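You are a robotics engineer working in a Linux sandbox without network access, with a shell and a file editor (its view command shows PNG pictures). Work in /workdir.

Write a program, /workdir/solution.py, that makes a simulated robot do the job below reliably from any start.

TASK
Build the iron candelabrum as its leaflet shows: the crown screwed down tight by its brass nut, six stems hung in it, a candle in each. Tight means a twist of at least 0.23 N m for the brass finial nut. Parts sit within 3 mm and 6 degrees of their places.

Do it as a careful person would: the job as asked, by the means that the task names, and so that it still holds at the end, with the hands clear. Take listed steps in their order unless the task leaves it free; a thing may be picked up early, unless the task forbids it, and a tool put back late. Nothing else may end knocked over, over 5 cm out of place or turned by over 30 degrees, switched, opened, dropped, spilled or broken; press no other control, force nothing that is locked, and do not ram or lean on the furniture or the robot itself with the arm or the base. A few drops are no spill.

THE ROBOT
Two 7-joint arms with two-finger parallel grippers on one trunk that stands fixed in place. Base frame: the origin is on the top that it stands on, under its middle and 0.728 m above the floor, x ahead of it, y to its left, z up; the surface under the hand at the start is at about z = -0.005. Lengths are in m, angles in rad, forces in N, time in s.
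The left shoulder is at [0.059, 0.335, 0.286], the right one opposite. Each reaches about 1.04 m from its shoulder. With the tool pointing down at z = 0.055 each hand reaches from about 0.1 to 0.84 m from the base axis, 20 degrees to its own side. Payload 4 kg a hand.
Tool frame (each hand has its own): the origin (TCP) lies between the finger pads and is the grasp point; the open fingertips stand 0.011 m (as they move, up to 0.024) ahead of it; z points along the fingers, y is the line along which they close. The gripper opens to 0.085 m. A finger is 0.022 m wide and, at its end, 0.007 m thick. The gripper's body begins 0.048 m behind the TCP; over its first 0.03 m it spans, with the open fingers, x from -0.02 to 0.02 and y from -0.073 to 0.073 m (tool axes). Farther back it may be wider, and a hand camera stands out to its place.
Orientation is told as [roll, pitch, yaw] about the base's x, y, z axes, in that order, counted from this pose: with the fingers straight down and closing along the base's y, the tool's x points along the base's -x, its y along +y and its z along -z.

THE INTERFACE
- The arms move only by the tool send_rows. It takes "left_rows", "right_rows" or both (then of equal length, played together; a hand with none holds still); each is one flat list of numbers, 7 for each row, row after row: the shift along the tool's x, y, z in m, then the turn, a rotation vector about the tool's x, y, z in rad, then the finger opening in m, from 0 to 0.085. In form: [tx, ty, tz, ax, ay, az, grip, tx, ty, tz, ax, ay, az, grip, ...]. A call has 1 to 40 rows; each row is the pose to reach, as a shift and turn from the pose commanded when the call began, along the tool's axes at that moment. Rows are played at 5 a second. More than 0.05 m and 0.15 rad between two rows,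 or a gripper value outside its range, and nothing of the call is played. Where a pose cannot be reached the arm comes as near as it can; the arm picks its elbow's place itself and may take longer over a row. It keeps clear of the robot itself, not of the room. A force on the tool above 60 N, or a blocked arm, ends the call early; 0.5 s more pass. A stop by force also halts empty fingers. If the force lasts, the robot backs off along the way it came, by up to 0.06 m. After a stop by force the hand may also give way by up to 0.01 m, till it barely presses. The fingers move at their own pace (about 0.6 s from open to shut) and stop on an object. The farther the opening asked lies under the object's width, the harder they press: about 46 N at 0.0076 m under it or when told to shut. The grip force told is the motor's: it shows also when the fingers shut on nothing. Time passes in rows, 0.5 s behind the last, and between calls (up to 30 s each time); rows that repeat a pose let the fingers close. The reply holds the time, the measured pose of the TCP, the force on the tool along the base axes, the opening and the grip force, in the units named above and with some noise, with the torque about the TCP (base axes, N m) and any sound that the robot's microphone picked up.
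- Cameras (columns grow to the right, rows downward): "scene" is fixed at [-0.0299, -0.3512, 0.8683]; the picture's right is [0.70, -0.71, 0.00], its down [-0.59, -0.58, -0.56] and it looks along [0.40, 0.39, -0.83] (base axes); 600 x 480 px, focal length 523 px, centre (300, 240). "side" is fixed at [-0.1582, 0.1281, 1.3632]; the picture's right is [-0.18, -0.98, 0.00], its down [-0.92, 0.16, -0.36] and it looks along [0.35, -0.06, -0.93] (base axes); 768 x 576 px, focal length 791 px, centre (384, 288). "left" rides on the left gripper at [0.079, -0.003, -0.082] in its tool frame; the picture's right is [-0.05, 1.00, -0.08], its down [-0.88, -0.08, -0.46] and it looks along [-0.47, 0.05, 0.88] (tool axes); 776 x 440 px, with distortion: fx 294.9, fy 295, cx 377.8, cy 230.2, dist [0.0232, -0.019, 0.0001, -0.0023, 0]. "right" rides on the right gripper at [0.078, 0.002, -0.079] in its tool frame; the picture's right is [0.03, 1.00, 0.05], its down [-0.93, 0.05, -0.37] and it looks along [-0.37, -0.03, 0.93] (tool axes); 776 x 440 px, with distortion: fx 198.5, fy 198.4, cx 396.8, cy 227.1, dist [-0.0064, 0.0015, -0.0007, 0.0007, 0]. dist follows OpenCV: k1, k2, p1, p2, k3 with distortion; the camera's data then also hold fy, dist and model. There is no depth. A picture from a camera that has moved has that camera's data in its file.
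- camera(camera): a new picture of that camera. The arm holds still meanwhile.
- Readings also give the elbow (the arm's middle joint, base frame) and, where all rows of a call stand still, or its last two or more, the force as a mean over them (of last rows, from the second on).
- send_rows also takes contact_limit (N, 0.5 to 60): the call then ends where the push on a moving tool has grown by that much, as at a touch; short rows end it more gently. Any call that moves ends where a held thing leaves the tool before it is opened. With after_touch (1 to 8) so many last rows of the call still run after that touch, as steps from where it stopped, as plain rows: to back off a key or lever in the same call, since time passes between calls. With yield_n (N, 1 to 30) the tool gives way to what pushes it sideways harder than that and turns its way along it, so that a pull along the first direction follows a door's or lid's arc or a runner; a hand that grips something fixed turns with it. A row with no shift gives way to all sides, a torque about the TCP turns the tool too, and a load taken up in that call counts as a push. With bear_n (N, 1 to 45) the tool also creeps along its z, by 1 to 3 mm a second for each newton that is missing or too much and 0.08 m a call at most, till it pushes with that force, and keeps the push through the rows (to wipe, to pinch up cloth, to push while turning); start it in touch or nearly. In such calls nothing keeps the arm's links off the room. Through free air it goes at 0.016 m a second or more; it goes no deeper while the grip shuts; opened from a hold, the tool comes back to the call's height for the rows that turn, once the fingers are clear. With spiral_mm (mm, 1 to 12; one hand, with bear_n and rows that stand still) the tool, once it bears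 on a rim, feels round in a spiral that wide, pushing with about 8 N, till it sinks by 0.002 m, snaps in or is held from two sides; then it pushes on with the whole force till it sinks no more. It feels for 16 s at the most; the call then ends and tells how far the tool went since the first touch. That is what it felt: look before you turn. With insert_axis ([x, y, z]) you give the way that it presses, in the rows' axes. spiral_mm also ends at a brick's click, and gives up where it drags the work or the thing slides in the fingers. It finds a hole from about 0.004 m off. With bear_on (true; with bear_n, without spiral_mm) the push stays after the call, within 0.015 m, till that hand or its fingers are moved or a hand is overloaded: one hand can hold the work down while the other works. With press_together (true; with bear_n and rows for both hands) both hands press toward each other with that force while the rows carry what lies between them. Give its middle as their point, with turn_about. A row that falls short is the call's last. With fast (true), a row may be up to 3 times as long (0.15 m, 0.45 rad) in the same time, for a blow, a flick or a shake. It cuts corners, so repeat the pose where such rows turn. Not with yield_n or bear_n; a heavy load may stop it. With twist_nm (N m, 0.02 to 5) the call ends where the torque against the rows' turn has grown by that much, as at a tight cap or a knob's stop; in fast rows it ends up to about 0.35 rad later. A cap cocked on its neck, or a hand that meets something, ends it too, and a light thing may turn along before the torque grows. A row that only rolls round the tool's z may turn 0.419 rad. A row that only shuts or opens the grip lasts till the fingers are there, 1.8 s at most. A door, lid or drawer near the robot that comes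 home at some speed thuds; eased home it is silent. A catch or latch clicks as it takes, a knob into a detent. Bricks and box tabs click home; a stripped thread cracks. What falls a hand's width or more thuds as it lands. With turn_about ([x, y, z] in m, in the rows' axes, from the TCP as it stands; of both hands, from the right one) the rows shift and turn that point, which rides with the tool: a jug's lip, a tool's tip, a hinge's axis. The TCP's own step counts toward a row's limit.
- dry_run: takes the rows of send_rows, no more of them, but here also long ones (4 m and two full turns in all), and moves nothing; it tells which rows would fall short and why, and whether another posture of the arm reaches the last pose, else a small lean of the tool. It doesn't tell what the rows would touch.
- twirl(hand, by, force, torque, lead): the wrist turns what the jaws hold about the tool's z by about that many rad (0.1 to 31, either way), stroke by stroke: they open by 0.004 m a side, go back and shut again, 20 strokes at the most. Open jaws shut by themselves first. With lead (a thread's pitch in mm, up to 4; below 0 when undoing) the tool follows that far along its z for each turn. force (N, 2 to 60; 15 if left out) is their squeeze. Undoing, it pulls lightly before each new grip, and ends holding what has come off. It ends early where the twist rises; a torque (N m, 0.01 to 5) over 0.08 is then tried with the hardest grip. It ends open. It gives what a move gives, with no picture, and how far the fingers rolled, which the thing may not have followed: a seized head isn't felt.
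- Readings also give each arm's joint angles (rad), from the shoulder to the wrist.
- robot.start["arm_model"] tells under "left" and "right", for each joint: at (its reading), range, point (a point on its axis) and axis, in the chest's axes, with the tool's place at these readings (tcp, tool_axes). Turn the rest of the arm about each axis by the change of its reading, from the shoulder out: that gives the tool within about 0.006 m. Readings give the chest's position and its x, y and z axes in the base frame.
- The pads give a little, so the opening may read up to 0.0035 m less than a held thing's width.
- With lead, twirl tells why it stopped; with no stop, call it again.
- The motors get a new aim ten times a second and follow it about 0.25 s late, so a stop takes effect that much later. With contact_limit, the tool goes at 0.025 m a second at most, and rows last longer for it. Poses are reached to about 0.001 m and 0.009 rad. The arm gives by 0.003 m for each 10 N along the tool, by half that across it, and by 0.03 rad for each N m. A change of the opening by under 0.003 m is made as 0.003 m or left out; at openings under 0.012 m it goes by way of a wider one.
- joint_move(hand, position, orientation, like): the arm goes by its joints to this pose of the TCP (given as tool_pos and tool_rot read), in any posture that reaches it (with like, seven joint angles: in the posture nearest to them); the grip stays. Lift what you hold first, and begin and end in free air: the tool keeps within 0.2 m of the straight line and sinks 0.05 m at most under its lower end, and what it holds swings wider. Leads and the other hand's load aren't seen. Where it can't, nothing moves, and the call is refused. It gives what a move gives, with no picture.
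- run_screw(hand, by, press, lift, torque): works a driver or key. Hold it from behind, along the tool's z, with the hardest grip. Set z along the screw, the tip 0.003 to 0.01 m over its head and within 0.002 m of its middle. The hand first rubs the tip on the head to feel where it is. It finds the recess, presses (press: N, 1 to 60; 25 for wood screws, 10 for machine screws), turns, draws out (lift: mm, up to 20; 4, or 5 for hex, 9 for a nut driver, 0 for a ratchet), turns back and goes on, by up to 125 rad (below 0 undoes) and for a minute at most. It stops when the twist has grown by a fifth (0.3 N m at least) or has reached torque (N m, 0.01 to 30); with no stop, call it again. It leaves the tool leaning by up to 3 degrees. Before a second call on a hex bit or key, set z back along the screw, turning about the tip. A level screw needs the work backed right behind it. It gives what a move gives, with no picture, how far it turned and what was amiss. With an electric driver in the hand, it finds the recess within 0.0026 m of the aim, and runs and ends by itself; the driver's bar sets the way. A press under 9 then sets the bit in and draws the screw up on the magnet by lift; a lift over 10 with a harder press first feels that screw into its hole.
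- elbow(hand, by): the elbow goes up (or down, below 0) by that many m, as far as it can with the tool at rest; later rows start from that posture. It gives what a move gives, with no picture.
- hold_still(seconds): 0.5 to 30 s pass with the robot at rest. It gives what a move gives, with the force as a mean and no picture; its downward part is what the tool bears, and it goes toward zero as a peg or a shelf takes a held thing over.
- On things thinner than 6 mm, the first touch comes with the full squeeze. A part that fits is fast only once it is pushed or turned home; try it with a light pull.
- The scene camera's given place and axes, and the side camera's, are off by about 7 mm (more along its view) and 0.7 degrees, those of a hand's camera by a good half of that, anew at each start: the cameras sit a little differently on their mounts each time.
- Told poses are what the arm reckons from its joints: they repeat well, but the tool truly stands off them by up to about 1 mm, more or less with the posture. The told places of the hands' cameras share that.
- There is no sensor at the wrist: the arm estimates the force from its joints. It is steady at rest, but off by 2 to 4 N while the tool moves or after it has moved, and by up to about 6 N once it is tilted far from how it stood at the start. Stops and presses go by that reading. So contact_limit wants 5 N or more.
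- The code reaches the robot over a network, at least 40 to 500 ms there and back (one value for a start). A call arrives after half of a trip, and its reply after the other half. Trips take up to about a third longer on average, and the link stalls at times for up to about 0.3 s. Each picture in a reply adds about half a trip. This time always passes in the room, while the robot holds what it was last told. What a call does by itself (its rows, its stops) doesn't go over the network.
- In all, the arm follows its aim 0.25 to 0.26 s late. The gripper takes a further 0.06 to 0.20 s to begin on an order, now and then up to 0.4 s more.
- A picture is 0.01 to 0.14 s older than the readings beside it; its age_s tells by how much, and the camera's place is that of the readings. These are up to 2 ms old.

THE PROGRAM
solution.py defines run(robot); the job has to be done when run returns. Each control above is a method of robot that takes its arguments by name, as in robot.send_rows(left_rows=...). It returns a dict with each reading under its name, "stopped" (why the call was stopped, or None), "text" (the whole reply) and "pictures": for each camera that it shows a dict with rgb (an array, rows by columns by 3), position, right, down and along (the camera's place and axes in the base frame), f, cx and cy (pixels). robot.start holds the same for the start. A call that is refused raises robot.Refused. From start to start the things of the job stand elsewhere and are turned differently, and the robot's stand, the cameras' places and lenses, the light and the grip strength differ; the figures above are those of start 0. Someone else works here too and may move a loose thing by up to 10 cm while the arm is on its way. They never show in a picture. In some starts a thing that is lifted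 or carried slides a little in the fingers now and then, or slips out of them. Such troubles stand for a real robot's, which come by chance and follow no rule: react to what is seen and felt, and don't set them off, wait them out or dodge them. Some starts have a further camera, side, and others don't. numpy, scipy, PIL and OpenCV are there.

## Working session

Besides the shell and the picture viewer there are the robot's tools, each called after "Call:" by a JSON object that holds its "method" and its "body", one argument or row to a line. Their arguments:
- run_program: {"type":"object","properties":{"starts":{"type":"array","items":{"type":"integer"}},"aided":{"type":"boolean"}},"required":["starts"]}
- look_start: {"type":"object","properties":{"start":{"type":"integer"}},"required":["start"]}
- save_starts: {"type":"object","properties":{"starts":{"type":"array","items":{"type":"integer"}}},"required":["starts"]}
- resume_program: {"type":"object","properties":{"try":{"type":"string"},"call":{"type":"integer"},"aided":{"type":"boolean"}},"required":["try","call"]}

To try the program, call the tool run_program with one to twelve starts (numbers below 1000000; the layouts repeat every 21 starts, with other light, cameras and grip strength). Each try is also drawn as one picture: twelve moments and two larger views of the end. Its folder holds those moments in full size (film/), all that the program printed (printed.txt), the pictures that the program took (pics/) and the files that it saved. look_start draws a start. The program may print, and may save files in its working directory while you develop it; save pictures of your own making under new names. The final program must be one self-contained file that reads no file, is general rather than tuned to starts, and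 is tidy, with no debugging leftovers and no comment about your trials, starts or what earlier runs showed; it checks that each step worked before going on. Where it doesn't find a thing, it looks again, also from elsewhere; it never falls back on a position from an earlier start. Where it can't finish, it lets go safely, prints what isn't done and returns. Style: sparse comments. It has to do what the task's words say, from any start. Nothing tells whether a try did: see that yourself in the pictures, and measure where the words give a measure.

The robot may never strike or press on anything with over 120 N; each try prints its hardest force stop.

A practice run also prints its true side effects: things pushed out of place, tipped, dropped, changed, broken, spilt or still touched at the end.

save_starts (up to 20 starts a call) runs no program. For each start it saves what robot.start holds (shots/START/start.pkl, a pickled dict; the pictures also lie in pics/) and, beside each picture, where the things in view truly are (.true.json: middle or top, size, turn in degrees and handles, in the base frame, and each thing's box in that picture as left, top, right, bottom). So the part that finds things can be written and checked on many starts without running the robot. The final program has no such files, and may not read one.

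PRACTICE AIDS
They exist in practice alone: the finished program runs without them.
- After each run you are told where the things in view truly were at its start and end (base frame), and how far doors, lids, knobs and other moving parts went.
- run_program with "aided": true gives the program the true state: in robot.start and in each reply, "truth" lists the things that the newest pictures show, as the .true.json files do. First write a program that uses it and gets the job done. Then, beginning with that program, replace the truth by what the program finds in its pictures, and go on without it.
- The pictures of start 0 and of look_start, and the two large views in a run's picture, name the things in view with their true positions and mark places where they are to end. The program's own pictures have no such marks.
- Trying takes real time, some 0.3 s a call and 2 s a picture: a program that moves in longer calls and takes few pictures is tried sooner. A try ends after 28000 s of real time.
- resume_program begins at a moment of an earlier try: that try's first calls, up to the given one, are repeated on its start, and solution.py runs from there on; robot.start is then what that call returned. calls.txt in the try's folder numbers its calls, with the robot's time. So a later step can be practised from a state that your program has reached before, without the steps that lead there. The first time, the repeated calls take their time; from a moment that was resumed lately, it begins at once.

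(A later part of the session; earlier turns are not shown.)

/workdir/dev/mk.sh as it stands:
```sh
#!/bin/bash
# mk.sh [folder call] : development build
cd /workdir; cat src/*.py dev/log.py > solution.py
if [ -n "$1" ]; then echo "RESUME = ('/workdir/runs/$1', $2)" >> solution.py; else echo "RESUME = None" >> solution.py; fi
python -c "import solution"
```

Call:
{"method": "run_program", "body": {
  "starts": [1012,1013,1014,1015,1016,1017,1018,1019,1020,1021,1022,1023]
}}

```text
start 1012: the program ran to its end; ended at 1305 s after 514 calls; force stops 0; side effects: none; picture: runs/038_start1012/film.png
truly, at the start (base frame, m): candelabrum foot middle [0.37, 0.158, 0.072], turned -106.0 degrees; iron crown ring middle [0.328, 0.492, 0.01], turned 42.0 degrees; iron candle stem middle [0.423, -0.01, 0.069], turned -84.0 degrees; thin dinner candle middle [0.275, 0.019, 0.049], turned -84.0 degrees; iron candle stem middle [0.43, -0.081, 0.069], turned -84.0 degrees; thin dinner candle middle [0.28, -0.031, 0.049], turned -84.0 degrees; iron candle stem middle [0.411, -0.198, 0.069], turned 126.0 degrees; thin dinner candle middle [0.286, -0.081, 0.049], turned -84.0 degrees; iron candle stem middle [0.599, 0.011, 0.014], turned -89.0 degrees; thin dinner candle middle [0.291, -0.131, 0.049], turned -84.0 degrees; iron candle stem middle [0.502, -0.074, 0.069], turned -84.0 degrees; thin dinner candle middle [0.296, -0.181, 0.049], turned -84.0 degrees; iron candle stem middle [0.623, -0.13, 0.014], turned 141.0 degrees; thin dinner candle middle [0.301, -0.231, 0.049], turned -84.0 degrees; brass finial nut middle [0.129, 0.242, 0.012], turned 100.0 degrees; candelabrum leaflet middle [0.648, 0.276, 0.124], turned -84.0 degrees
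truly, at the end (base frame, m): candelabrum foot middle [0.37, 0.158, 0.072], turned -107.0 degrees; iron crown ring middle [0.37, 0.158, 0.135], turned 39.0 degrees; iron candle stem middle [0.477, 0.116, 0.114], turned -80.0 degrees; thin dinner candle middle [0.281, 0.084, 0.196], turned -81.0 degrees; iron candle stem middle [0.262, 0.199, 0.114], turned -96.0 degrees; thin dinner candle middle [0.389, 0.044, 0.196], turned -66.0 degrees; iron candle stem middle [0.459, 0.231, 0.114], turned 138.0 degrees; thin dinner candle middle [0.477, 0.116, 0.196], turned -51.0 degrees; iron candle stem middle [0.389, 0.044, 0.114], turned 53.0 degrees; thin dinner candle middle [0.46, 0.231, 0.196], turned -36.0 degrees; iron candle stem middle [0.28, 0.085, 0.114], turned -62.0 degrees; thin dinner candle middle [0.353, 0.271, 0.196], turned -36.0 degrees; iron candle stem middle [0.353, 0.272, 0.114], turned 86.0 degrees; thin dinner candle middle [0.262, 0.199, 0.196], turned -97.0 degrees; brass finial nut middle [0.37, 0.158, 0.156], turned 143.0 degrees; steel spittoon middle [0.017, 0.612, 0.075], turned -123.0 degrees
The candelabrum is built.

start 1013: the program ran to its end; ended at 1196 s after 506 calls; force stops 0; side effects: none; picture: runs/038_start1013/film.png
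truly, at the start (base frame, m): candelabrum foot middle [0.284, 0.1, 0.071], turned 39.0 degrees; iron crown ring middle [0.337, 0.433, 0.012], turned -103.0 degrees; iron candle stem middle [0.341, -0.085, 0.068], turned -93.0 degrees; thin dinner candle middle [0.218, -0.036, 0.049], turned -93.0 degrees; iron candle stem middle [0.337, -0.153, 0.068], turned -93.0 degrees; thin dinner candle middle [0.215, -0.084, 0.049], turned -93.0 degrees; iron candle stem middle [0.333, -0.222, 0.068], turned -93.0 degrees; thin dinner candle middle [0.213, -0.132, 0.049], turned -93.0 degrees; iron candle stem middle [0.513, -0.088, 0.016], turned -47.0 degrees; thin dinner candle middle [0.21, -0.18, 0.049], turned -93.0 degrees; iron candle stem middle [0.506, -0.164, 0.016], turned -114.0 degrees; thin dinner candle middle [0.207, -0.227, 0.049], turned -93.0 degrees; iron candle stem middle [0.451, -0.249, 0.016], turned -162.0 degrees; thin dinner candle middle [0.204, -0.275, 0.049], turned -93.0 degrees; brass finial nut middle [0.25, 0.262, 0.014], turned -60.0 degrees; candelabrum leaflet middle [0.579, 0.183, 0.138], turned -93.0 degrees
truly, at the end (base frame, m): candelabrum foot middle [0.284, 0.1, 0.071], turned 30.0 degrees; iron crown ring middle [0.284, 0.099, 0.131], turned -130.0 degrees; iron candle stem middle [0.214, 0.014, 0.111], turned -70.0 degrees; thin dinner candle middle [0.214, 0.014, 0.19], turned -100.0 degrees; iron candle stem middle [0.393, 0.081, 0.111], turned -69.0 degrees; thin dinner candle middle [0.323, -0.004, 0.19], turned -70.0 degrees; iron candle stem middle [0.176, 0.117, 0.111], turned -84.0 degrees; thin dinner candle middle [0.394, 0.08, 0.19], turned -55.0 degrees; iron candle stem middle [0.323, -0.004, 0.111], turned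 -63.0 degrees; thin dinner candle middle [0.355, 0.183, 0.19], turned -54.0 degrees; iron candle stem middle [0.246, 0.202, 0.111], turned 76.0 degrees; thin dinner candle middle [0.176, 0.117, 0.19], turned -85.0 degrees; iron candle stem middle [0.355, 0.184, 0.111], turned 132.0 degrees; thin dinner candle middle [0.246, 0.202, 0.19], turned -40.0 degrees; brass finial nut middle [0.284, 0.1, 0.151], turned -60.0 degrees; turned oak post middle [-0.051, -0.561, 0.095], turned -93.0 degrees
The candelabrum is built.

start 1014: the program ran to its end; ended at 1229 s after 499 calls; force stops 0; side effects: none; picture: runs/038_start1014/film.png
truly, at the start (base frame, m): candelabrum foot middle [0.411, 0.219, 0.065], turned -157.0 degrees; iron crown ring middle [0.26, 0.434, 0.007], turned -7.0 degrees; iron candle stem middle [0.433, -0.047, 0.062], turned -85.0 degrees; thin dinner candle middle [0.303, -0.017, 0.044], turned -85.0 degrees; iron candle stem middle [0.438, -0.115, 0.062], turned -85.0 degrees; thin dinner candle middle [0.307, -0.064, 0.044], turned -85.0 degrees; iron candle stem middle [0.444, -0.183, 0.062], turned -85.0 degrees; thin dinner candle middle [0.312, -0.111, 0.044], turned -85.0 degrees; iron candle stem middle [0.501, -0.041, 0.062], turned -85.0 degrees; thin dinner candle middle [0.316, -0.159, 0.044], turned -85.0 degrees; iron candle stem middle [0.585, -0.064, 0.01], turned 32.0 degrees; thin dinner candle middle [0.32, -0.206, 0.044], turned -85.0 degrees; iron candle stem middle [0.546, -0.202, 0.062], turned -33.0 degrees; thin dinner candle middle [0.324, -0.253, 0.044], turned -85.0 degrees; brass finial nut middle [0.182, 0.147, 0.009], turned -117.0 degrees; candelabrum leaflet middle [0.615, 0.27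, 0.114], turned -83.0 degrees
truly, at the end (base frame, m): candelabrum foot middle [0.41, 0.22, 0.065], turned -174.0 degrees; iron crown ring middle [0.411, 0.22, 0.125], turned -27.0 degrees; iron candle stem middle [0.507, 0.17, 0.105], turned -69.0 degrees; thin dinner candle middle [0.417, 0.11, 0.183], turned -57.0 degrees; iron candle stem middle [0.417, 0.111, 0.105], turned -85.0 degrees; thin dinner candle middle [0.32, 0.16, 0.183], turned -57.0 degrees; iron candle stem middle [0.32, 0.16, 0.105], turned -42.0 degrees; thin dinner candle middle [0.508, 0.17, 0.186], turned -41.0 degrees; iron candle stem middle [0.502, 0.279, 0.105], turned -87.0 degrees; thin dinner candle middle [0.502, 0.279, 0.183], turned -27.0 degrees; iron candle stem middle [0.405, 0.329, 0.105], turned -110.0 degrees; thin dinner candle middle [0.406, 0.329, 0.183], turned -27.0 degrees; iron candle stem middle [0.314, 0.27, 0.105], turned 16.0 degrees; thin dinner candle middle [0.314, 0.27, 0.183], turned -102.0 degrees; brass finial nut middle [0.41, 0.22, 0.145], turned 92.0 degrees; turned oak post middle [0.161, -0.605, 0.068], turned -85.0 degrees
The candelabrum is built.

start 1015: the program ran to its end; ended at 455 s after 187 calls; force stops 0; side effects: none; picture: runs/038_start1015/film.png
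truly, at the start (base frame, m): candelabrum foot middle [0.224, -0.031, 0.064], turned 72.0 degrees; iron crown ring middle [0.256, 0.276, 0.007], turned 177.0 degrees; iron candle stem middle [0.281, -0.192, 0.061], turned -96.0 degrees; thin dinner candle middle [0.162, -0.14, 0.043], turned -96.0 degrees; iron candle stem middle [0.275, -0.258, 0.061], turned -96.0 degrees; thin dinner candle middle [0.158, -0.186, 0.043], turned -96.0 degrees; iron candle stem middle [0.268, -0.325, 0.061], turned -96.0 degrees; thin dinner candle middle [0.153, -0.232, 0.043], turned -96.0 degrees; iron candle stem middle [0.348, -0.198, 0.061], turned -96.0 degrees; thin dinner candle middle [0.148, -0.278, 0.043], turned -96.0 degrees; iron candle stem middle [0.464, -0.257, 0.01], turned -101.0 degrees; thin dinner candle middle [0.144, -0.324, 0.043], turned -96.0 degrees; iron candle stem middle [0.335, -0.332, 0.061], turned -96.0 degrees; thin dinner candle middle [0.139, -0.371, 0.043], turned -96.0 degrees; brass finial nut middle [0.088, 0.01, 0.009], turned -57.0 degrees; carafe middle [0.438, -0.448, 0.114], turned 106.0 degrees
truly, at the end (base frame, m): candelabrum foot middle [0.237, -0.01, 0.064], turned 72.0 degrees; iron crown ring middle [0.237, -0.01, 0.123], turned -150.0 degrees; iron candle stem middle [0.281, -0.192, 0.061], turned -96.0 degrees; thin dinner candle middle [0.162, -0.14, 0.043], turned -96.0 degrees; iron candle stem middle [0.275, -0.258, 0.061], turned -96.0 degrees; thin dinner candle middle [0.158, -0.186, 0.043], turned -96.0 degrees; iron candle stem middle [0.268, -0.325, 0.061], turned -96.0 degrees; thin dinner candle middle [0.153, -0.232, 0.043], turned -96.0 degrees; iron candle stem middle [0.348, -0.198, 0.061], turned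 -96.0 degrees; thin dinner candle middle [0.148, -0.278, 0.043], turned -96.0 degrees; iron candle stem middle [0.464, -0.257, 0.01], turned -101.0 degrees; thin dinner candle middle [0.144, -0.324, 0.043], turned -96.0 degrees; iron candle stem middle [0.335, -0.332, 0.061], turned -96.0 degrees; thin dinner candle middle [0.139, -0.371, 0.043], turned -96.0 degrees; brass finial nut middle [0.088, 0.01, 0.009], turned -57.0 degrees; opened syrah bottle middle [0.151, 0.511, 0.146], turned 14.0 degrees
Not done: 1 x nut not in place; 6 x stem not in place; 6 x candle not in place; the nut is not tight

start 1016: the program ran to its end; ended at 1206 s after 494 calls; force stops 0; side effects: none; picture: runs/038_start1016/film.png
truly, at the start (base frame, m): candelabrum foot middle [0.342, 0.054, 0.07], turned -135.0 degrees; iron crown ring middle [0.415, 0.354, 0.008], turned -84.0 degrees; iron candle stem middle [0.43, -0.167, 0.067], turned -93.0 degrees; thin dinner candle middle [0.298, -0.117, 0.047], turned -93.0 degrees; iron candle stem middle [0.426, -0.239, 0.067], turned -93.0 degrees; thin dinner candle middle [0.295, -0.167, 0.047], turned -93.0 degrees; iron candle stem middle [0.422, -0.31, 0.067], turned -93.0 degrees; thin dinner candle middle [0.292, -0.217, 0.047], turned -93.0 degrees; iron candle stem middle [0.502, -0.171, 0.067], turned -93.0 degrees; thin dinner candle middle [0.289, -0.266, 0.047], turned -93.0 degrees; iron candle stem middle [0.498, -0.243, 0.067], turned -93.0 degrees; thin dinner candle middle [0.286, -0.316, 0.047], turned -93.0 degrees; iron candle stem middle [0.494, -0.315, 0.067], turned -93.0 degrees; thin dinner candle middle [0.283, -0.366, 0.047], turned -93.0 degrees; brass finial nut middle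 [0.136, 0.25, 0.01], turned 78.0 degrees; candelabrum leaflet middle [0.69, 0.104, 0.137], turned -94.0 degrees
truly, at the end (base frame, m): candelabrum foot middle [0.342, 0.054, 0.07], turned -135.0 degrees; iron crown ring middle [0.343, 0.054, 0.133], turned -90.0 degrees; iron candle stem middle [0.442, -0.004, 0.112], turned -71.0 degrees; thin dinner candle middle [0.342, -0.061, 0.194], turned -78.0 degrees; iron candle stem middle [0.243, -0.003, 0.112], turned -36.0 degrees; thin dinner candle middle [0.442, -0.004, 0.194], turned -75.0 degrees; iron candle stem middle [0.244, 0.112, 0.112], turned -74.0 degrees; thin dinner candle middle [0.243, -0.003, 0.194], turned -91.0 degrees; iron candle stem middle [0.342, -0.061, 0.112], turned -75.0 degrees; thin dinner candle middle [0.443, 0.111, 0.194], turned -6.0 degrees; iron candle stem middle [0.443, 0.111, 0.112], turned -43.0 degrees; thin dinner candle middle [0.343, 0.168, 0.194], turned -90.0 degrees; iron candle stem middle [0.343, 0.169, 0.112], turned -88.0 degrees; thin dinner candle middle [0.244, 0.113, 0.194], turned -135.0 degrees; brass finial nut middle [0.342, 0.054, 0.154], turned -159.0 degrees; turned oak post middle [0.034, -0.609, 0.115], turned -93.0 degrees
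the nut is not where it should be
The candelabrum is built.

start 1017: the program ran to its end; ended at 1143 s after 508 calls; force stops 0; side effects: none; picture: runs/038_start1017/film.png
truly, at the start (base frame, m): candelabrum foot middle [0.409, 0.077, 0.063], turned -79.0 degrees; iron crown ring middle [0.341, 0.391, 0.006], turned 66.0 degrees; iron candle stem middle [0.399, -0.105, 0.061], turned -96.0 degrees; thin dinner candle middle [0.277, -0.053, 0.042], turned -96.0 degrees; iron candle stem middle [0.392, -0.172, 0.061], turned -96.0 degrees; thin dinner candle middle [0.272, -0.1, 0.042], turned -96.0 degrees; iron candle stem middle [0.385, -0.239, 0.061], turned -96.0 degrees; thin dinner candle middle [0.268, -0.146, 0.042], turned -96.0 degrees; iron candle stem middle [0.466, -0.112, 0.061], turned -96.0 degrees; thin dinner candle middle [0.263, -0.193, 0.042], turned -96.0 degrees; iron candle stem middle [0.57, -0.153, 0.01], turned -107.0 degrees; thin dinner candle middle [0.258, -0.239, 0.042], turned -96.0 degrees; iron candle stem middle [0.547, -0.237, 0.01], turned -128.0 degrees; thin dinner candle middle [0.253, -0.286, 0.042], turned -96.0 degrees; brass finial nut middle [0.184, 0.155, 0.008], turned -23.0 degrees; opened merlot bottle middle [0.633, -0.403, 0.151], turned -95.0 degrees
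truly, at the end (base frame, m): candelabrum foot middle [0.409, 0.077, 0.063], turned -79.0 degrees; iron crown ring middle [0.41, 0.077, 0.123], turned 60.0 degrees; iron candle stem middle [0.517, 0.077, 0.103], turned -75.0 degrees; thin dinner candle middle [0.357, -0.016, 0.18], turned -90.0 degrees; iron candle stem middle [0.302, 0.077, 0.103], turned -104.0 degrees; thin dinner candle middle [0.464, -0.016, 0.18], turned -75.0 degrees; iron candle stem middle [0.356, 0.17, 0.103], turned 0.0 degrees; thin dinner candle middle [0.302, 0.077, 0.18], turned -105.0 degrees; iron candle stem middle [0.356, -0.016, 0.103], turned -45.0 degrees; thin dinner candle middle [0.517, 0.077, 0.18], turned -60.0 degrees; iron candle stem middle [0.463, 0.17, 0.103], turned -11.0 degrees; thin dinner candle middle [0.463, 0.17, 0.18], turned -91.0 degrees; iron candle stem middle [0.463, -0.016, 0.103], turned 150.0 degrees; thin dinner candle middle [0.356, 0.17, 0.18], turned -60.0 degrees; brass finial nut middle [0.409, 0.077, 0.142], turned -60.0 degrees; turned oak post middle [0.003, -0.62, 0.061], turned -96.0 degrees
the stem is not where it should be
The candelabrum is built.

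start 1018: the program ran to its end; ended at 1317 s after 558 calls; force stops 0; side effects: none; picture: runs/038_start1018/film.png
truly, at the start (base frame, m): candelabrum foot middle [0.279, 0.087, 0.068], turned -114.0 degrees; iron crown ring middle [0.47, 0.404, 0.008], turned -21.0 degrees; iron candle stem middle [0.209, -0.097, 0.065], turned -134.0 degrees; thin dinner candle middle [0.153, 0.015, 0.046], turned -134.0 degrees; iron candle stem middle [0.161, -0.147, 0.065], turned -134.0 degrees; thin dinner candle middle [0.119, -0.019, 0.046], turned -134.0 degrees; iron candle stem middle [0.098, -0.149, 0.012], turned 112.0 degrees; thin dinner candle middle [0.086, -0.054, 0.046], turned -134.0 degrees; iron candle stem middle [0.33, -0.229, 0.012], turned 56.0 degrees; thin dinner candle middle [0.052, -0.089, 0.046], turned -134.0 degrees; iron candle stem middle [0.211, -0.195, 0.065], turned -134.0 degrees; thin dinner candle middle [0.018, -0.124, 0.046], turned -134.0 degrees; iron candle stem middle [0.162, -0.246, 0.065], turned -134.0 degrees; thin dinner candle middle [-0.016, -0.159, 0.046], turned -134.0 degrees; brass finial nut middle [0.257, 0.302, 0.01], turned 144.0 degrees; candelabrum leaflet middle [0.606, 0.045, 0.14], turned -134.0 degrees
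truly, at the end (base frame, m): candelabrum foot middle [0.279, 0.087, 0.068], turned -119.0 degrees; iron crown ring middle [0.28, 0.087, 0.129], turned -74.0 degrees; iron candle stem middle [0.31, -0.021, 0.109], turned -134.0 degrees; thin dinner candle middle [0.201, 0.007, 0.188], turned -132.0 degrees; iron candle stem middle [0.387, 0.059, 0.109], turned -90.0 degrees; thin dinner candle middle [0.359, 0.167, 0.189], turned -30.0 degrees; iron candle stem middle [0.358, 0.167, 0.109], turned 133.0 degrees; thin dinner candle middle [0.25, 0.195, 0.189], turned -135.0 degrees; iron candle stem middle [0.25, 0.195, 0.109], turned -28.0 degrees; thin dinner candle middle [0.31, -0.021, 0.188], turned -90.0 degrees; iron candle stem middle [0.201, 0.007, 0.109], turned -159.0 degrees; thin dinner candle middle [0.388, 0.059, 0.188], turned -74.0 degrees; iron candle stem middle [0.172, 0.115, 0.109], turned -149.0 degrees; thin dinner candle middle [0.172, 0.115, 0.188], turned -90.0 degrees; brass finial nut middle [0.279, 0.087, 0.15], turned -11.0 degrees
the stem is not where it should be
The candelabrum is built.

start 1019: the program ran to its end; ended at 1530 s after 588 calls; force stops 0; side effects: none; picture: runs/038_start1019/film.png
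truly, at the start (base frame, m): candelabrum foot middle [0.383, 0.144, 0.07], turned -173.0 degrees; iron crown ring middle [0.29, 0.381, 0.012], turned 178.0 degrees; iron candle stem middle [0.357, -0.096, 0.068], turned -93.0 degrees; thin dinner candle middle [0.244, -0.049, 0.049], turned -93.0 degrees; iron candle stem middle [0.354, -0.164, 0.068], turned -93.0 degrees; thin dinner candle middle [0.241, -0.096, 0.049], turned -93.0 degrees; iron candle stem middle [0.35, -0.231, 0.068], turned -93.0 degrees; thin dinner candle middle [0.239, -0.143, 0.049], turned -93.0 degrees; iron candle stem middle [0.505, -0.068, 0.018], turned 180.0 degrees; thin dinner candle middle [0.236, -0.19, 0.049], turned -93.0 degrees; iron candle stem middle [0.421, -0.167, 0.068], turned -93.0 degrees; thin dinner candle middle [0.234, -0.237, 0.049], turned -93.0 degrees; iron candle stem middle [0.492, -0.242, 0.016], turned 98.0 degrees; thin dinner candle middle [0.231, -0.284, 0.049], turned -93.0 degrees; brass finial nut middle [0.12, 0.209, 0.014], turned -16.0 degrees; candelabrum leaflet middle [0.577, 0.143, 0.127], turned -93.0 degrees
truly, at the end (base frame, m): candelabrum foot middle [0.383, 0.144, 0.07], turned 174.0 degrees; iron crown ring middle [0.383, 0.145, 0.13], turned 168.0 degrees; iron candle stem middle [0.489, 0.122, 0.11], turned -102.0 degrees; thin dinner candle middle [0.31, 0.065, 0.188], turned -87.0 degrees; iron candle stem middle [0.456, 0.225, 0.11], turned 18.0 degrees; thin dinner candle middle [0.417, 0.041, 0.188], turned -57.0 degrees; iron candle stem middle [0.31, 0.064, 0.11], turned -42.0 degrees; thin dinner candle middle [0.489, 0.121, 0.188], turned -35.0 degrees; iron candle stem middle [0.35, 0.248, 0.11], turned 146.0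 degrees; thin dinner candle middle [0.457, 0.225, 0.188], turned -27.0 degrees; iron candle stem middle [0.277, 0.168, 0.11], turned -96.0 degrees; thin dinner candle middle [0.35, 0.248, 0.188], turned -42.0 degrees; iron candle stem middle [0.416, 0.041, 0.11], turned 164.0 degrees; thin dinner candle middle [0.277, 0.168, 0.188], turned -102.0 degrees; brass finial nut middle [0.383, 0.144, 0.15], turned -141.0 degrees; turned oak post middle [0.012, -0.6, 0.063], turned -93.0 degrees
the stem is not where it should be
the right arm cannot get there: it found no way there; nothing moved
The candelabrum is built.

start 1020: the program ran to its end; ended at 1482 s after 636 calls; force stops 0; side effects: none; picture: runs/038_start1020/film.png
truly, at the start (base frame, m): candelabrum foot middle [0.286, -0.213, 0.068], turned -88.0 degrees; iron crown ring middle [0.203, 0.072, 0.008], turned -177.0 degrees; iron candle stem middle [0.392, -0.401, 0.065], turned -88.0 degrees; thin dinner candle middle [0.273, -0.363, 0.046], turned -88.0 degrees; iron candle stem middle [0.395, -0.471, 0.065], turned -88.0 degrees; thin dinner candle middle [0.274, -0.412, 0.046], turned -88.0 degrees; iron candle stem middle [0.332, -0.576, 0.025], turned -91.0 degrees; thin dinner candle middle [0.276, -0.46, 0.046], turned -88.0 degrees; iron candle stem middle [0.537, -0.393, 0.012], turned 10.0 degrees; thin dinner candle middle [0.278, -0.509, 0.046], turned -88.0 degrees; iron candle stem middle [0.465, -0.469, 0.065], turned -88.0 degrees; thin dinner candle middle [0.267, -0.547, 0.05], turned -102.0 degrees; iron candle stem middle [0.467, -0.539, 0.065], turned -88.0 degrees; thin dinner candle middle [0.281, -0.612, 0.047], turned -89.0 degrees; brass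 finial nut middle [0.316, -0.085, 0.01], turned -49.0 degrees; candelabrum leaflet middle [0.546, -0.045, 0.129], turned -101.0 degrees
truly, at the end (base frame, m): candelabrum foot middle [0.287, -0.213, 0.068], turned -88.0 degrees; iron crown ring middle [0.287, -0.214, 0.13], turned 120.0 degrees; iron candle stem middle [0.399, -0.213, 0.109], turned -74.0 degrees; thin dinner candle middle [0.344, -0.312, 0.19], turned -90.0 degrees; iron candle stem middle [0.231, -0.311, 0.109], turned -32.0 degrees; thin dinner candle middle [0.231, -0.311, 0.19], turned -105.0 degrees; iron candle stem middle [0.343, -0.312, 0.109], turned -16.0 degrees; thin dinner candle middle [0.399, -0.213, 0.19], turned -83.0 degrees; iron candle stem middle [0.342, -0.117, 0.109], turned 38.0 degrees; thin dinner candle middle [0.343, -0.117, 0.19], turned -15.0 degrees; iron candle stem middle [0.175, -0.214, 0.109], turned -30.0 degrees; thin dinner candle middle [0.175, -0.215, 0.19], turned -68.0 degrees; iron candle stem middle [0.23, -0.117, 0.109], turned -81.0 degrees; thin dinner candle middle [0.23, -0.117, 0.19], turned 14.0 degrees; brass finial nut middle [0.287, -0.213, 0.151], turned -133.0 degrees; oak stave middle [0.195, 0.46, 0.087], turned -88.0 degrees
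the nut slipped out of the left hand
the crown is not where it should be
no free way for the left arm
no free way for the left arm
no free way for the left arm
no free way for the left arm
no free way for the left arm
no free way for the left arm
no free way for the left arm
no free way for the left arm
the candle is not where it should be
The candelabrum is built.

start 1021: the program ran to its end; ended at 1035 s after 442 calls; force stops 0; side effects: none; picture: runs/038_start1021/film.png
truly, at the start (base frame, m): candelabrum foot middle [0.431, -0.167, 0.077], turned -111.0 degrees; iron crown ring middle [0.255, 0.094, 0.013], turned 112.0 degrees; iron candle stem middle [0.45, -0.412, 0.074], turned -87.0 degrees; thin dinner candle middle [0.314, -0.375, 0.053], turned -87.0 degrees; iron candle stem middle [0.454, -0.486, 0.074], turned -87.0 degrees; thin dinner candle middle [0.317, -0.427, 0.053], turned -87.0 degrees; iron candle stem middle [0.459, -0.561, 0.074], turned -87.0 degrees; thin dinner candle middle [0.319, -0.479, 0.053], turned -87.0 degrees; iron candle stem middle [0.525, -0.408, 0.074], turned -87.0 degrees; thin dinner candle middle [0.322, -0.53, 0.053], turned -87.0 degrees; iron candle stem middle [0.529, -0.482, 0.074], turned -87.0 degrees; thin dinner candle middle [0.325, -0.582, 0.053], turned -87.0 degrees; iron candle stem middle [0.639, -0.548, 0.017], turned 20.0 degrees; thin dinner candle middle [0.328, -0.634, 0.053], turned -87.0 degrees; brass finial nut middle [0.168, -0.194, 0.015], turned 121.0 degrees; candelabrum leaflet middle [0.669, -0.109, 0.132], turned -87.0 degrees
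truly, at the end (base frame, m): candelabrum foot middle [0.431, -0.167, 0.077], turned -111.0 degrees; iron crown ring middle [0.431, -0.166, 0.143], turned 90.0 degrees; iron candle stem middle [0.534, -0.225, 0.121], turned -90.0 degrees; thin dinner candle middle [0.432, -0.286, 0.206], turned -60.0 degrees; iron candle stem middle [0.328, -0.225, 0.121], turned -45.0 degrees; thin dinner candle middle [0.534, -0.225, 0.206], turned -60.0 degrees; iron candle stem middle [0.431, -0.046, 0.121], turned -45.0 degrees; thin dinner candle middle [0.329, -0.225, 0.206], turned -30.0 degrees; iron candle stem middle [0.535, -0.106, 0.121], turned -75.0 degrees; thin dinner candle middle [0.328, -0.106, 0.206], turned -15.0 degrees; iron candle stem middle [0.431, -0.285, 0.121], turned -60.0 degrees; thin dinner candle middle [0.535, -0.106, 0.206], turned -38.0 degrees; iron candle stem middle [0.328, -0.106, 0.121], turned 95.0 degrees; thin dinner candle middle [0.432, -0.046, 0.206], turned 0.0 degrees; brass finial nut middle [0.431, -0.167, 0.164], turned 52.0 degrees; oak stave middle [0.207, 0.551, 0.102], turned -87.0 degrees
The candelabrum is built.

start 1022: the program ran to its end; ended at 1168 s after 492 calls; force stops 0; side effects: none; picture: runs/038_start1022/film.png
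truly, at the start (base frame, m): candelabrum foot middle [0.333, 0.028, 0.061], turned 8.0 degrees; iron crown ring middle [0.329, 0.368, 0.005], turned -74.0 degrees; iron candle stem middle [0.338, -0.112, 0.058], turned -94.0 degrees; thin dinner candle middle [0.217, -0.066, 0.04], turned -94.0 degrees; iron candle stem middle [0.333, -0.177, 0.058], turned -94.0 degrees; thin dinner candle middle [0.214, -0.111, 0.04], turned -94.0 degrees; iron candle stem middle [0.329, -0.242, 0.058], turned -94.0 degrees; thin dinner candle middle [0.211, -0.156, 0.04], turned -94.0 degrees; iron candle stem middle [0.403, -0.117, 0.058], turned -94.0 degrees; thin dinner candle middle [0.208, -0.201, 0.04], turned -94.0 degrees; iron candle stem middle [0.487, -0.189, 0.009], turned -150.0 degrees; thin dinner candle middle [0.205, -0.246, 0.04], turned -94.0 degrees; iron candle stem middle [0.463, -0.289, 0.009], turned -114.0 degrees; thin dinner candle middle [0.202, -0.291, 0.04], turned -94.0 degrees; brass finial nut middle [0.129, 0.177, 0.007], turned -29.0 degrees; candelabrum leaflet middle [0.561, 0.208, 0.112], turned -94.0 degrees
truly, at the end (base frame, m): candelabrum foot middle [0.333, 0.028, 0.061], turned 6.0 degrees; iron crown ring middle [0.333, 0.029, 0.118], turned -122.0 degrees; iron candle stem middle [0.278, -0.059, 0.099], turned -62.0 degrees; thin dinner candle middle [0.278, -0.06, 0.173], turned -77.0 degrees; iron candle stem middle [0.23, 0.032, 0.099], turned -32.0 degrees; thin dinner candle middle [0.382, -0.064, 0.173], turned -77.0 degrees; iron candle stem middle [0.437, 0.025, 0.099], turned -44.0 degrees; thin dinner candle middle [0.437, 0.025, 0.174], turned -60.0 degrees; iron candle stem middle [0.285, 0.12, 0.099], turned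 -47.0 degrees; thin dinner candle middle [0.23, 0.032, 0.173], turned -108.0 degrees; iron candle stem middle [0.389, 0.117, 0.099], turned 14.0 degrees; thin dinner candle middle [0.389, 0.116, 0.173], turned -24.0 degrees; iron candle stem middle [0.382, -0.064, 0.099], turned 175.0 degrees; thin dinner candle middle [0.285, 0.12, 0.173], turned -47.0 degrees; brass finial nut middle [0.333, 0.028, 0.137], turned -77.0 degrees; turned oak post middle [-0.026, -0.568, 0.059], turned -94.0 degrees
The candelabrum is built.

start 1023: the program ran to its end; ended at 1261 s after 503 calls; force stops 0; side effects: none; picture: runs/038_start1023/film.png
truly, at the start (base frame, m): candelabrum foot middle [0.333, 0.177, 0.068], turned -127.0 degrees; iron crown ring middle [0.296, 0.475, 0.005], turned -106.0 degrees; iron candle stem middle [0.368, -0.047, 0.065], turned -85.0 degrees; thin dinner candle middle [0.234, -0.014, 0.045], turned -85.0 degrees; iron candle stem middle [0.374, -0.12, 0.065], turned -85.0 degrees; thin dinner candle middle [0.238, -0.065, 0.045], turned -85.0 degrees; iron candle stem middle [0.303, -0.244, 0.022], turned -91.0 degrees; thin dinner candle middle [0.242, -0.116, 0.045], turned -85.0 degrees; iron candle stem middle [0.498, -0.053, 0.009], turned 7.0 degrees; thin dinner candle middle [0.246, -0.166, 0.045], turned -85.0 degrees; iron candle stem middle [0.542, -0.135, 0.009], turned -67.0 degrees; thin dinner candle middle [0.245, -0.211, 0.046], turned -95.0 degrees; iron candle stem middle [0.516, -0.217, 0.009], turned -26.0 degrees; thin dinner candle middle [0.255, -0.269, 0.045], turned -88.0 degrees; brass finial nut middle [0.062, 0.228, 0.007], turned -79.0 degrees; small red wine bottle middle [0.253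, -0.502, 0.022], turned 95.0 degrees
truly, at the end (base frame, m): candelabrum foot middle [0.333, 0.176, 0.068], turned -127.0 degrees; iron crown ring middle [0.333, 0.176, 0.133], turned -110.0 degrees; iron candle stem middle [0.449, 0.195, 0.111], turned -65.0 degrees; thin dinner candle middle [0.293, 0.065, 0.195], turned -65.0 degrees; iron candle stem middle [0.258, 0.266, 0.111], turned -19.0 degrees; thin dinner candle middle [0.409, 0.085, 0.195], turned -51.0 degrees; iron candle stem middle [0.374, 0.287, 0.111], turned -5.0 degrees; thin dinner candle middle [0.449, 0.196, 0.195], turned -35.0 degrees; iron candle stem middle [0.409, 0.086, 0.111], turned 28.0 degrees; thin dinner candle middle [0.218, 0.155, 0.195], turned -50.0 degrees; iron candle stem middle [0.293, 0.065, 0.111], turned -93.0 degrees; thin dinner candle middle [0.374, 0.286, 0.195], turned -11.0 degrees; iron candle stem middle [0.218, 0.155, 0.111], turned 80.0 degrees; thin dinner candle middle [0.258, 0.266, 0.195], turned -22.0 degrees; brass finial nut middle [0.333, 0.176, 0.154], turned -155.0 degrees; turned oak post middle [0.054, -0.592, 0.063], turned -85.0 degrees
The candelabrum is built.
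```

```bash
cd /workdir && cp solution.py final_v2.py && dev/mk.sh
```

```text
(no output)
```

Call:
{"method": "run_program", "body": {
  "starts": [1015,1014,1020],
  "aided": true
}}

```text
start 1015: the program ran to its end; ended at 438 s after 183 calls; force stops 0; side effects: none; picture: runs/039_start1015/film.png
truly, at the start (base frame, m): candelabrum foot middle [0.224, -0.031, 0.064], turned 72.0 degrees; iron crown ring middle [0.256, 0.276, 0.007], turned 177.0 degrees; iron candle stem middle [0.281, -0.192, 0.061], turned -96.0 degrees; thin dinner candle middle [0.162, -0.14, 0.043], turned -96.0 degrees; iron candle stem middle [0.275, -0.258, 0.061], turned -96.0 degrees; thin dinner candle middle [0.158, -0.186, 0.043], turned -96.0 degrees; iron candle stem middle [0.268, -0.325, 0.061], turned -96.0 degrees; thin dinner candle middle [0.153, -0.232, 0.043], turned -96.0 degrees; iron candle stem middle [0.348, -0.198, 0.061], turned -96.0 degrees; thin dinner candle middle [0.148, -0.278, 0.043], turned -96.0 degrees; iron candle stem middle [0.464, -0.257, 0.01], turned -101.0 degrees; thin dinner candle middle [0.144, -0.324, 0.043], turned -96.0 degrees; iron candle stem middle [0.335, -0.332, 0.061], turned -96.0 degrees; thin dinner candle middle [0.139, -0.371, 0.043], turned -96.0 degrees; brass finial nut middle [0.088, 0.01, 0.009], turned -57.0 degrees; carafe middle [0.438, -0.448, 0.114], turned 106.0 degrees
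truly, at the end (base frame, m): candelabrum foot middle [0.263, 0.031, 0.064], turned 73.0 degrees; iron crown ring middle [0.263, 0.031, 0.123], turned 180.0 degrees; iron candle stem middle [0.281, -0.192, 0.061], turned -96.0 degrees; thin dinner candle middle [0.162, -0.14, 0.043], turned -96.0 degrees; iron candle stem middle [0.275, -0.258, 0.061], turned -96.0 degrees; thin dinner candle middle [0.158, -0.186, 0.043], turned -96.0 degrees; iron candle stem middle [0.268, -0.325, 0.061], turned -96.0 degrees; thin dinner candle middle [0.153, -0.232, 0.043], turned -96.0 degrees; iron candle stem middle [0.348, -0.198, 0.061], turned -96.0 degrees; thin dinner candle middle [0.148, -0.278, 0.043], turned -96.0 degrees; iron candle stem middle [0.464, -0.257, 0.01], turned -101.0 degrees; thin dinner candle middle [0.144, -0.324, 0.043], turned -96.0 degrees; iron candle stem middle [0.335, -0.332, 0.061], turned -96.0 degrees; thin dinner candle middle [0.139, -0.371, 0.043], turned -96.0 degrees; brass finial nut middle [0.088, 0.01, 0.009], turned -57.0 degrees; opened syrah bottle middle [0.151, 0.511, 0.146], turned 14.0 degrees

start 1014: the program ran to its end; ended at 1387 s after 548 calls; force stops 0; side effects: none; picture: runs/039_start1014/film.png
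truly, at the start (base frame, m): candelabrum foot middle [0.411, 0.219, 0.065], turned -157.0 degrees; iron crown ring middle [0.26, 0.434, 0.007], turned -7.0 degrees; iron candle stem middle [0.433, -0.047, 0.062], turned -85.0 degrees; thin dinner candle middle [0.303, -0.017, 0.044], turned -85.0 degrees; iron candle stem middle [0.438, -0.115, 0.062], turned -85.0 degrees; thin dinner candle middle [0.307, -0.064, 0.044], turned -85.0 degrees; iron candle stem middle [0.444, -0.183, 0.062], turned -85.0 degrees; thin dinner candle middle [0.312, -0.111, 0.044], turned -85.0 degrees; iron candle stem middle [0.501, -0.041, 0.062], turned -85.0 degrees; thin dinner candle middle [0.316, -0.159, 0.044], turned -85.0 degrees; iron candle stem middle [0.585, -0.064, 0.01], turned 32.0 degrees; thin dinner candle middle [0.32, -0.206, 0.044], turned -85.0 degrees; iron candle stem middle [0.546, -0.202, 0.062], turned -33.0 degrees; thin dinner candle middle [0.324, -0.253, 0.044], turned -85.0 degrees; brass finial nut middle [0.182, 0.147, 0.009], turned -117.0 degrees; candelabrum leaflet middle [0.615, 0.27, 0.114], turned -83.0 degrees
truly, at the end (base frame, m): candelabrum foot middle [0.411, 0.22, 0.065], turned 178.0 degrees; iron crown ring middle [0.412, 0.22, 0.125], turned -75.0 degrees; iron candle stem middle [0.516, 0.193, 0.105], turned -73.0 degrees; thin dinner candle middle [0.335, 0.144, 0.183], turned -75.0 degrees; iron candle stem middle [0.335, 0.143, 0.105], turned -117.0 degrees; thin dinner candle middle [0.44, 0.116, 0.183], turned -90.0 degrees; iron candle stem middle [0.44, 0.116, 0.105], turned -14.0 degrees; thin dinner candle middle [0.517, 0.193, 0.183], turned -44.0 degrees; iron candle stem middle [0.489, 0.298, 0.105], turned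 -75.0 degrees; thin dinner candle middle [0.489, 0.298, 0.183], turned -15.0 degrees; iron candle stem middle [0.383, 0.326, 0.105], turned -150.0 degrees; thin dinner candle middle [0.383, 0.326, 0.183], turned -45.0 degrees; iron candle stem middle [0.306, 0.248, 0.105], turned -18.0 degrees; thin dinner candle middle [0.307, 0.249, 0.183], turned -105.0 degrees; brass finial nut middle [0.411, 0.22, 0.145], turned 29.0 degrees; turned oak post middle [0.161, -0.605, 0.068], turned -85.0 degrees

start 1020: the program ran to its end; ended at 1391 s after 601 calls; force stops 0; side effects: none; picture: runs/039_start1020/film.png
truly, at the start (base frame, m): candelabrum foot middle [0.286, -0.213, 0.068], turned -88.0 degrees; iron crown ring middle [0.203, 0.072, 0.008], turned -177.0 degrees; iron candle stem middle [0.392, -0.401, 0.065], turned -88.0 degrees; thin dinner candle middle [0.273, -0.363, 0.046], turned -88.0 degrees; iron candle stem middle [0.395, -0.471, 0.065], turned -88.0 degrees; thin dinner candle middle [0.274, -0.412, 0.046], turned -88.0 degrees; iron candle stem middle [0.332, -0.576, 0.025], turned -91.0 degrees; thin dinner candle middle [0.276, -0.46, 0.046], turned -88.0 degrees; iron candle stem middle [0.537, -0.393, 0.012], turned 10.0 degrees; thin dinner candle middle [0.278, -0.509, 0.046], turned -88.0 degrees; iron candle stem middle [0.465, -0.469, 0.065], turned -88.0 degrees; thin dinner candle middle [0.267, -0.547, 0.05], turned -102.0 degrees; iron candle stem middle [0.467, -0.539, 0.065], turned -88.0 degrees; thin dinner candle middle [0.281, -0.612, 0.047], turned -89.0 degrees; brass finial nut middle [0.316, -0.085, 0.01], turned -49.0 degrees; candelabrum leaflet middle [0.546, -0.045, 0.129], turned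 -101.0 degrees
truly, at the end (base frame, m): candelabrum foot middle [0.287, -0.213, 0.068], turned -88.0 degrees; iron crown ring middle [0.287, -0.214, 0.13], turned -130.0 degrees; iron candle stem middle [0.397, -0.235, 0.109], turned -85.0 degrees; thin dinner candle middle [0.325, -0.321, 0.19], turned -86.0 degrees; iron candle stem middle [0.359, -0.129, 0.109], turned -26.0 degrees; thin dinner candle middle [0.398, -0.235, 0.19], turned -85.0 degrees; iron candle stem middle [0.325, -0.32, 0.109], turned -10.0 degrees; thin dinner candle middle [0.215, -0.299, 0.19], turned -26.0 degrees; iron candle stem middle [0.177, -0.194, 0.109], turned 178.0 degrees; thin dinner candle middle [0.36, -0.128, 0.19], turned -11.0 degrees; iron candle stem middle [0.215, -0.299, 0.109], turned -131.0 degrees; thin dinner candle middle [0.177, -0.194, 0.19], turned -63.0 degrees; iron candle stem middle [0.25, -0.108, 0.109], turned 29.0 degrees; thin dinner candle middle [0.25, -0.107, 0.19], turned 22.0 degrees; brass finial nut middle [0.287, -0.213, 0.151], turned -147.0 degrees; oak stave middle [0.192, 0.531, 0.087], turned -88.0 degrees
```

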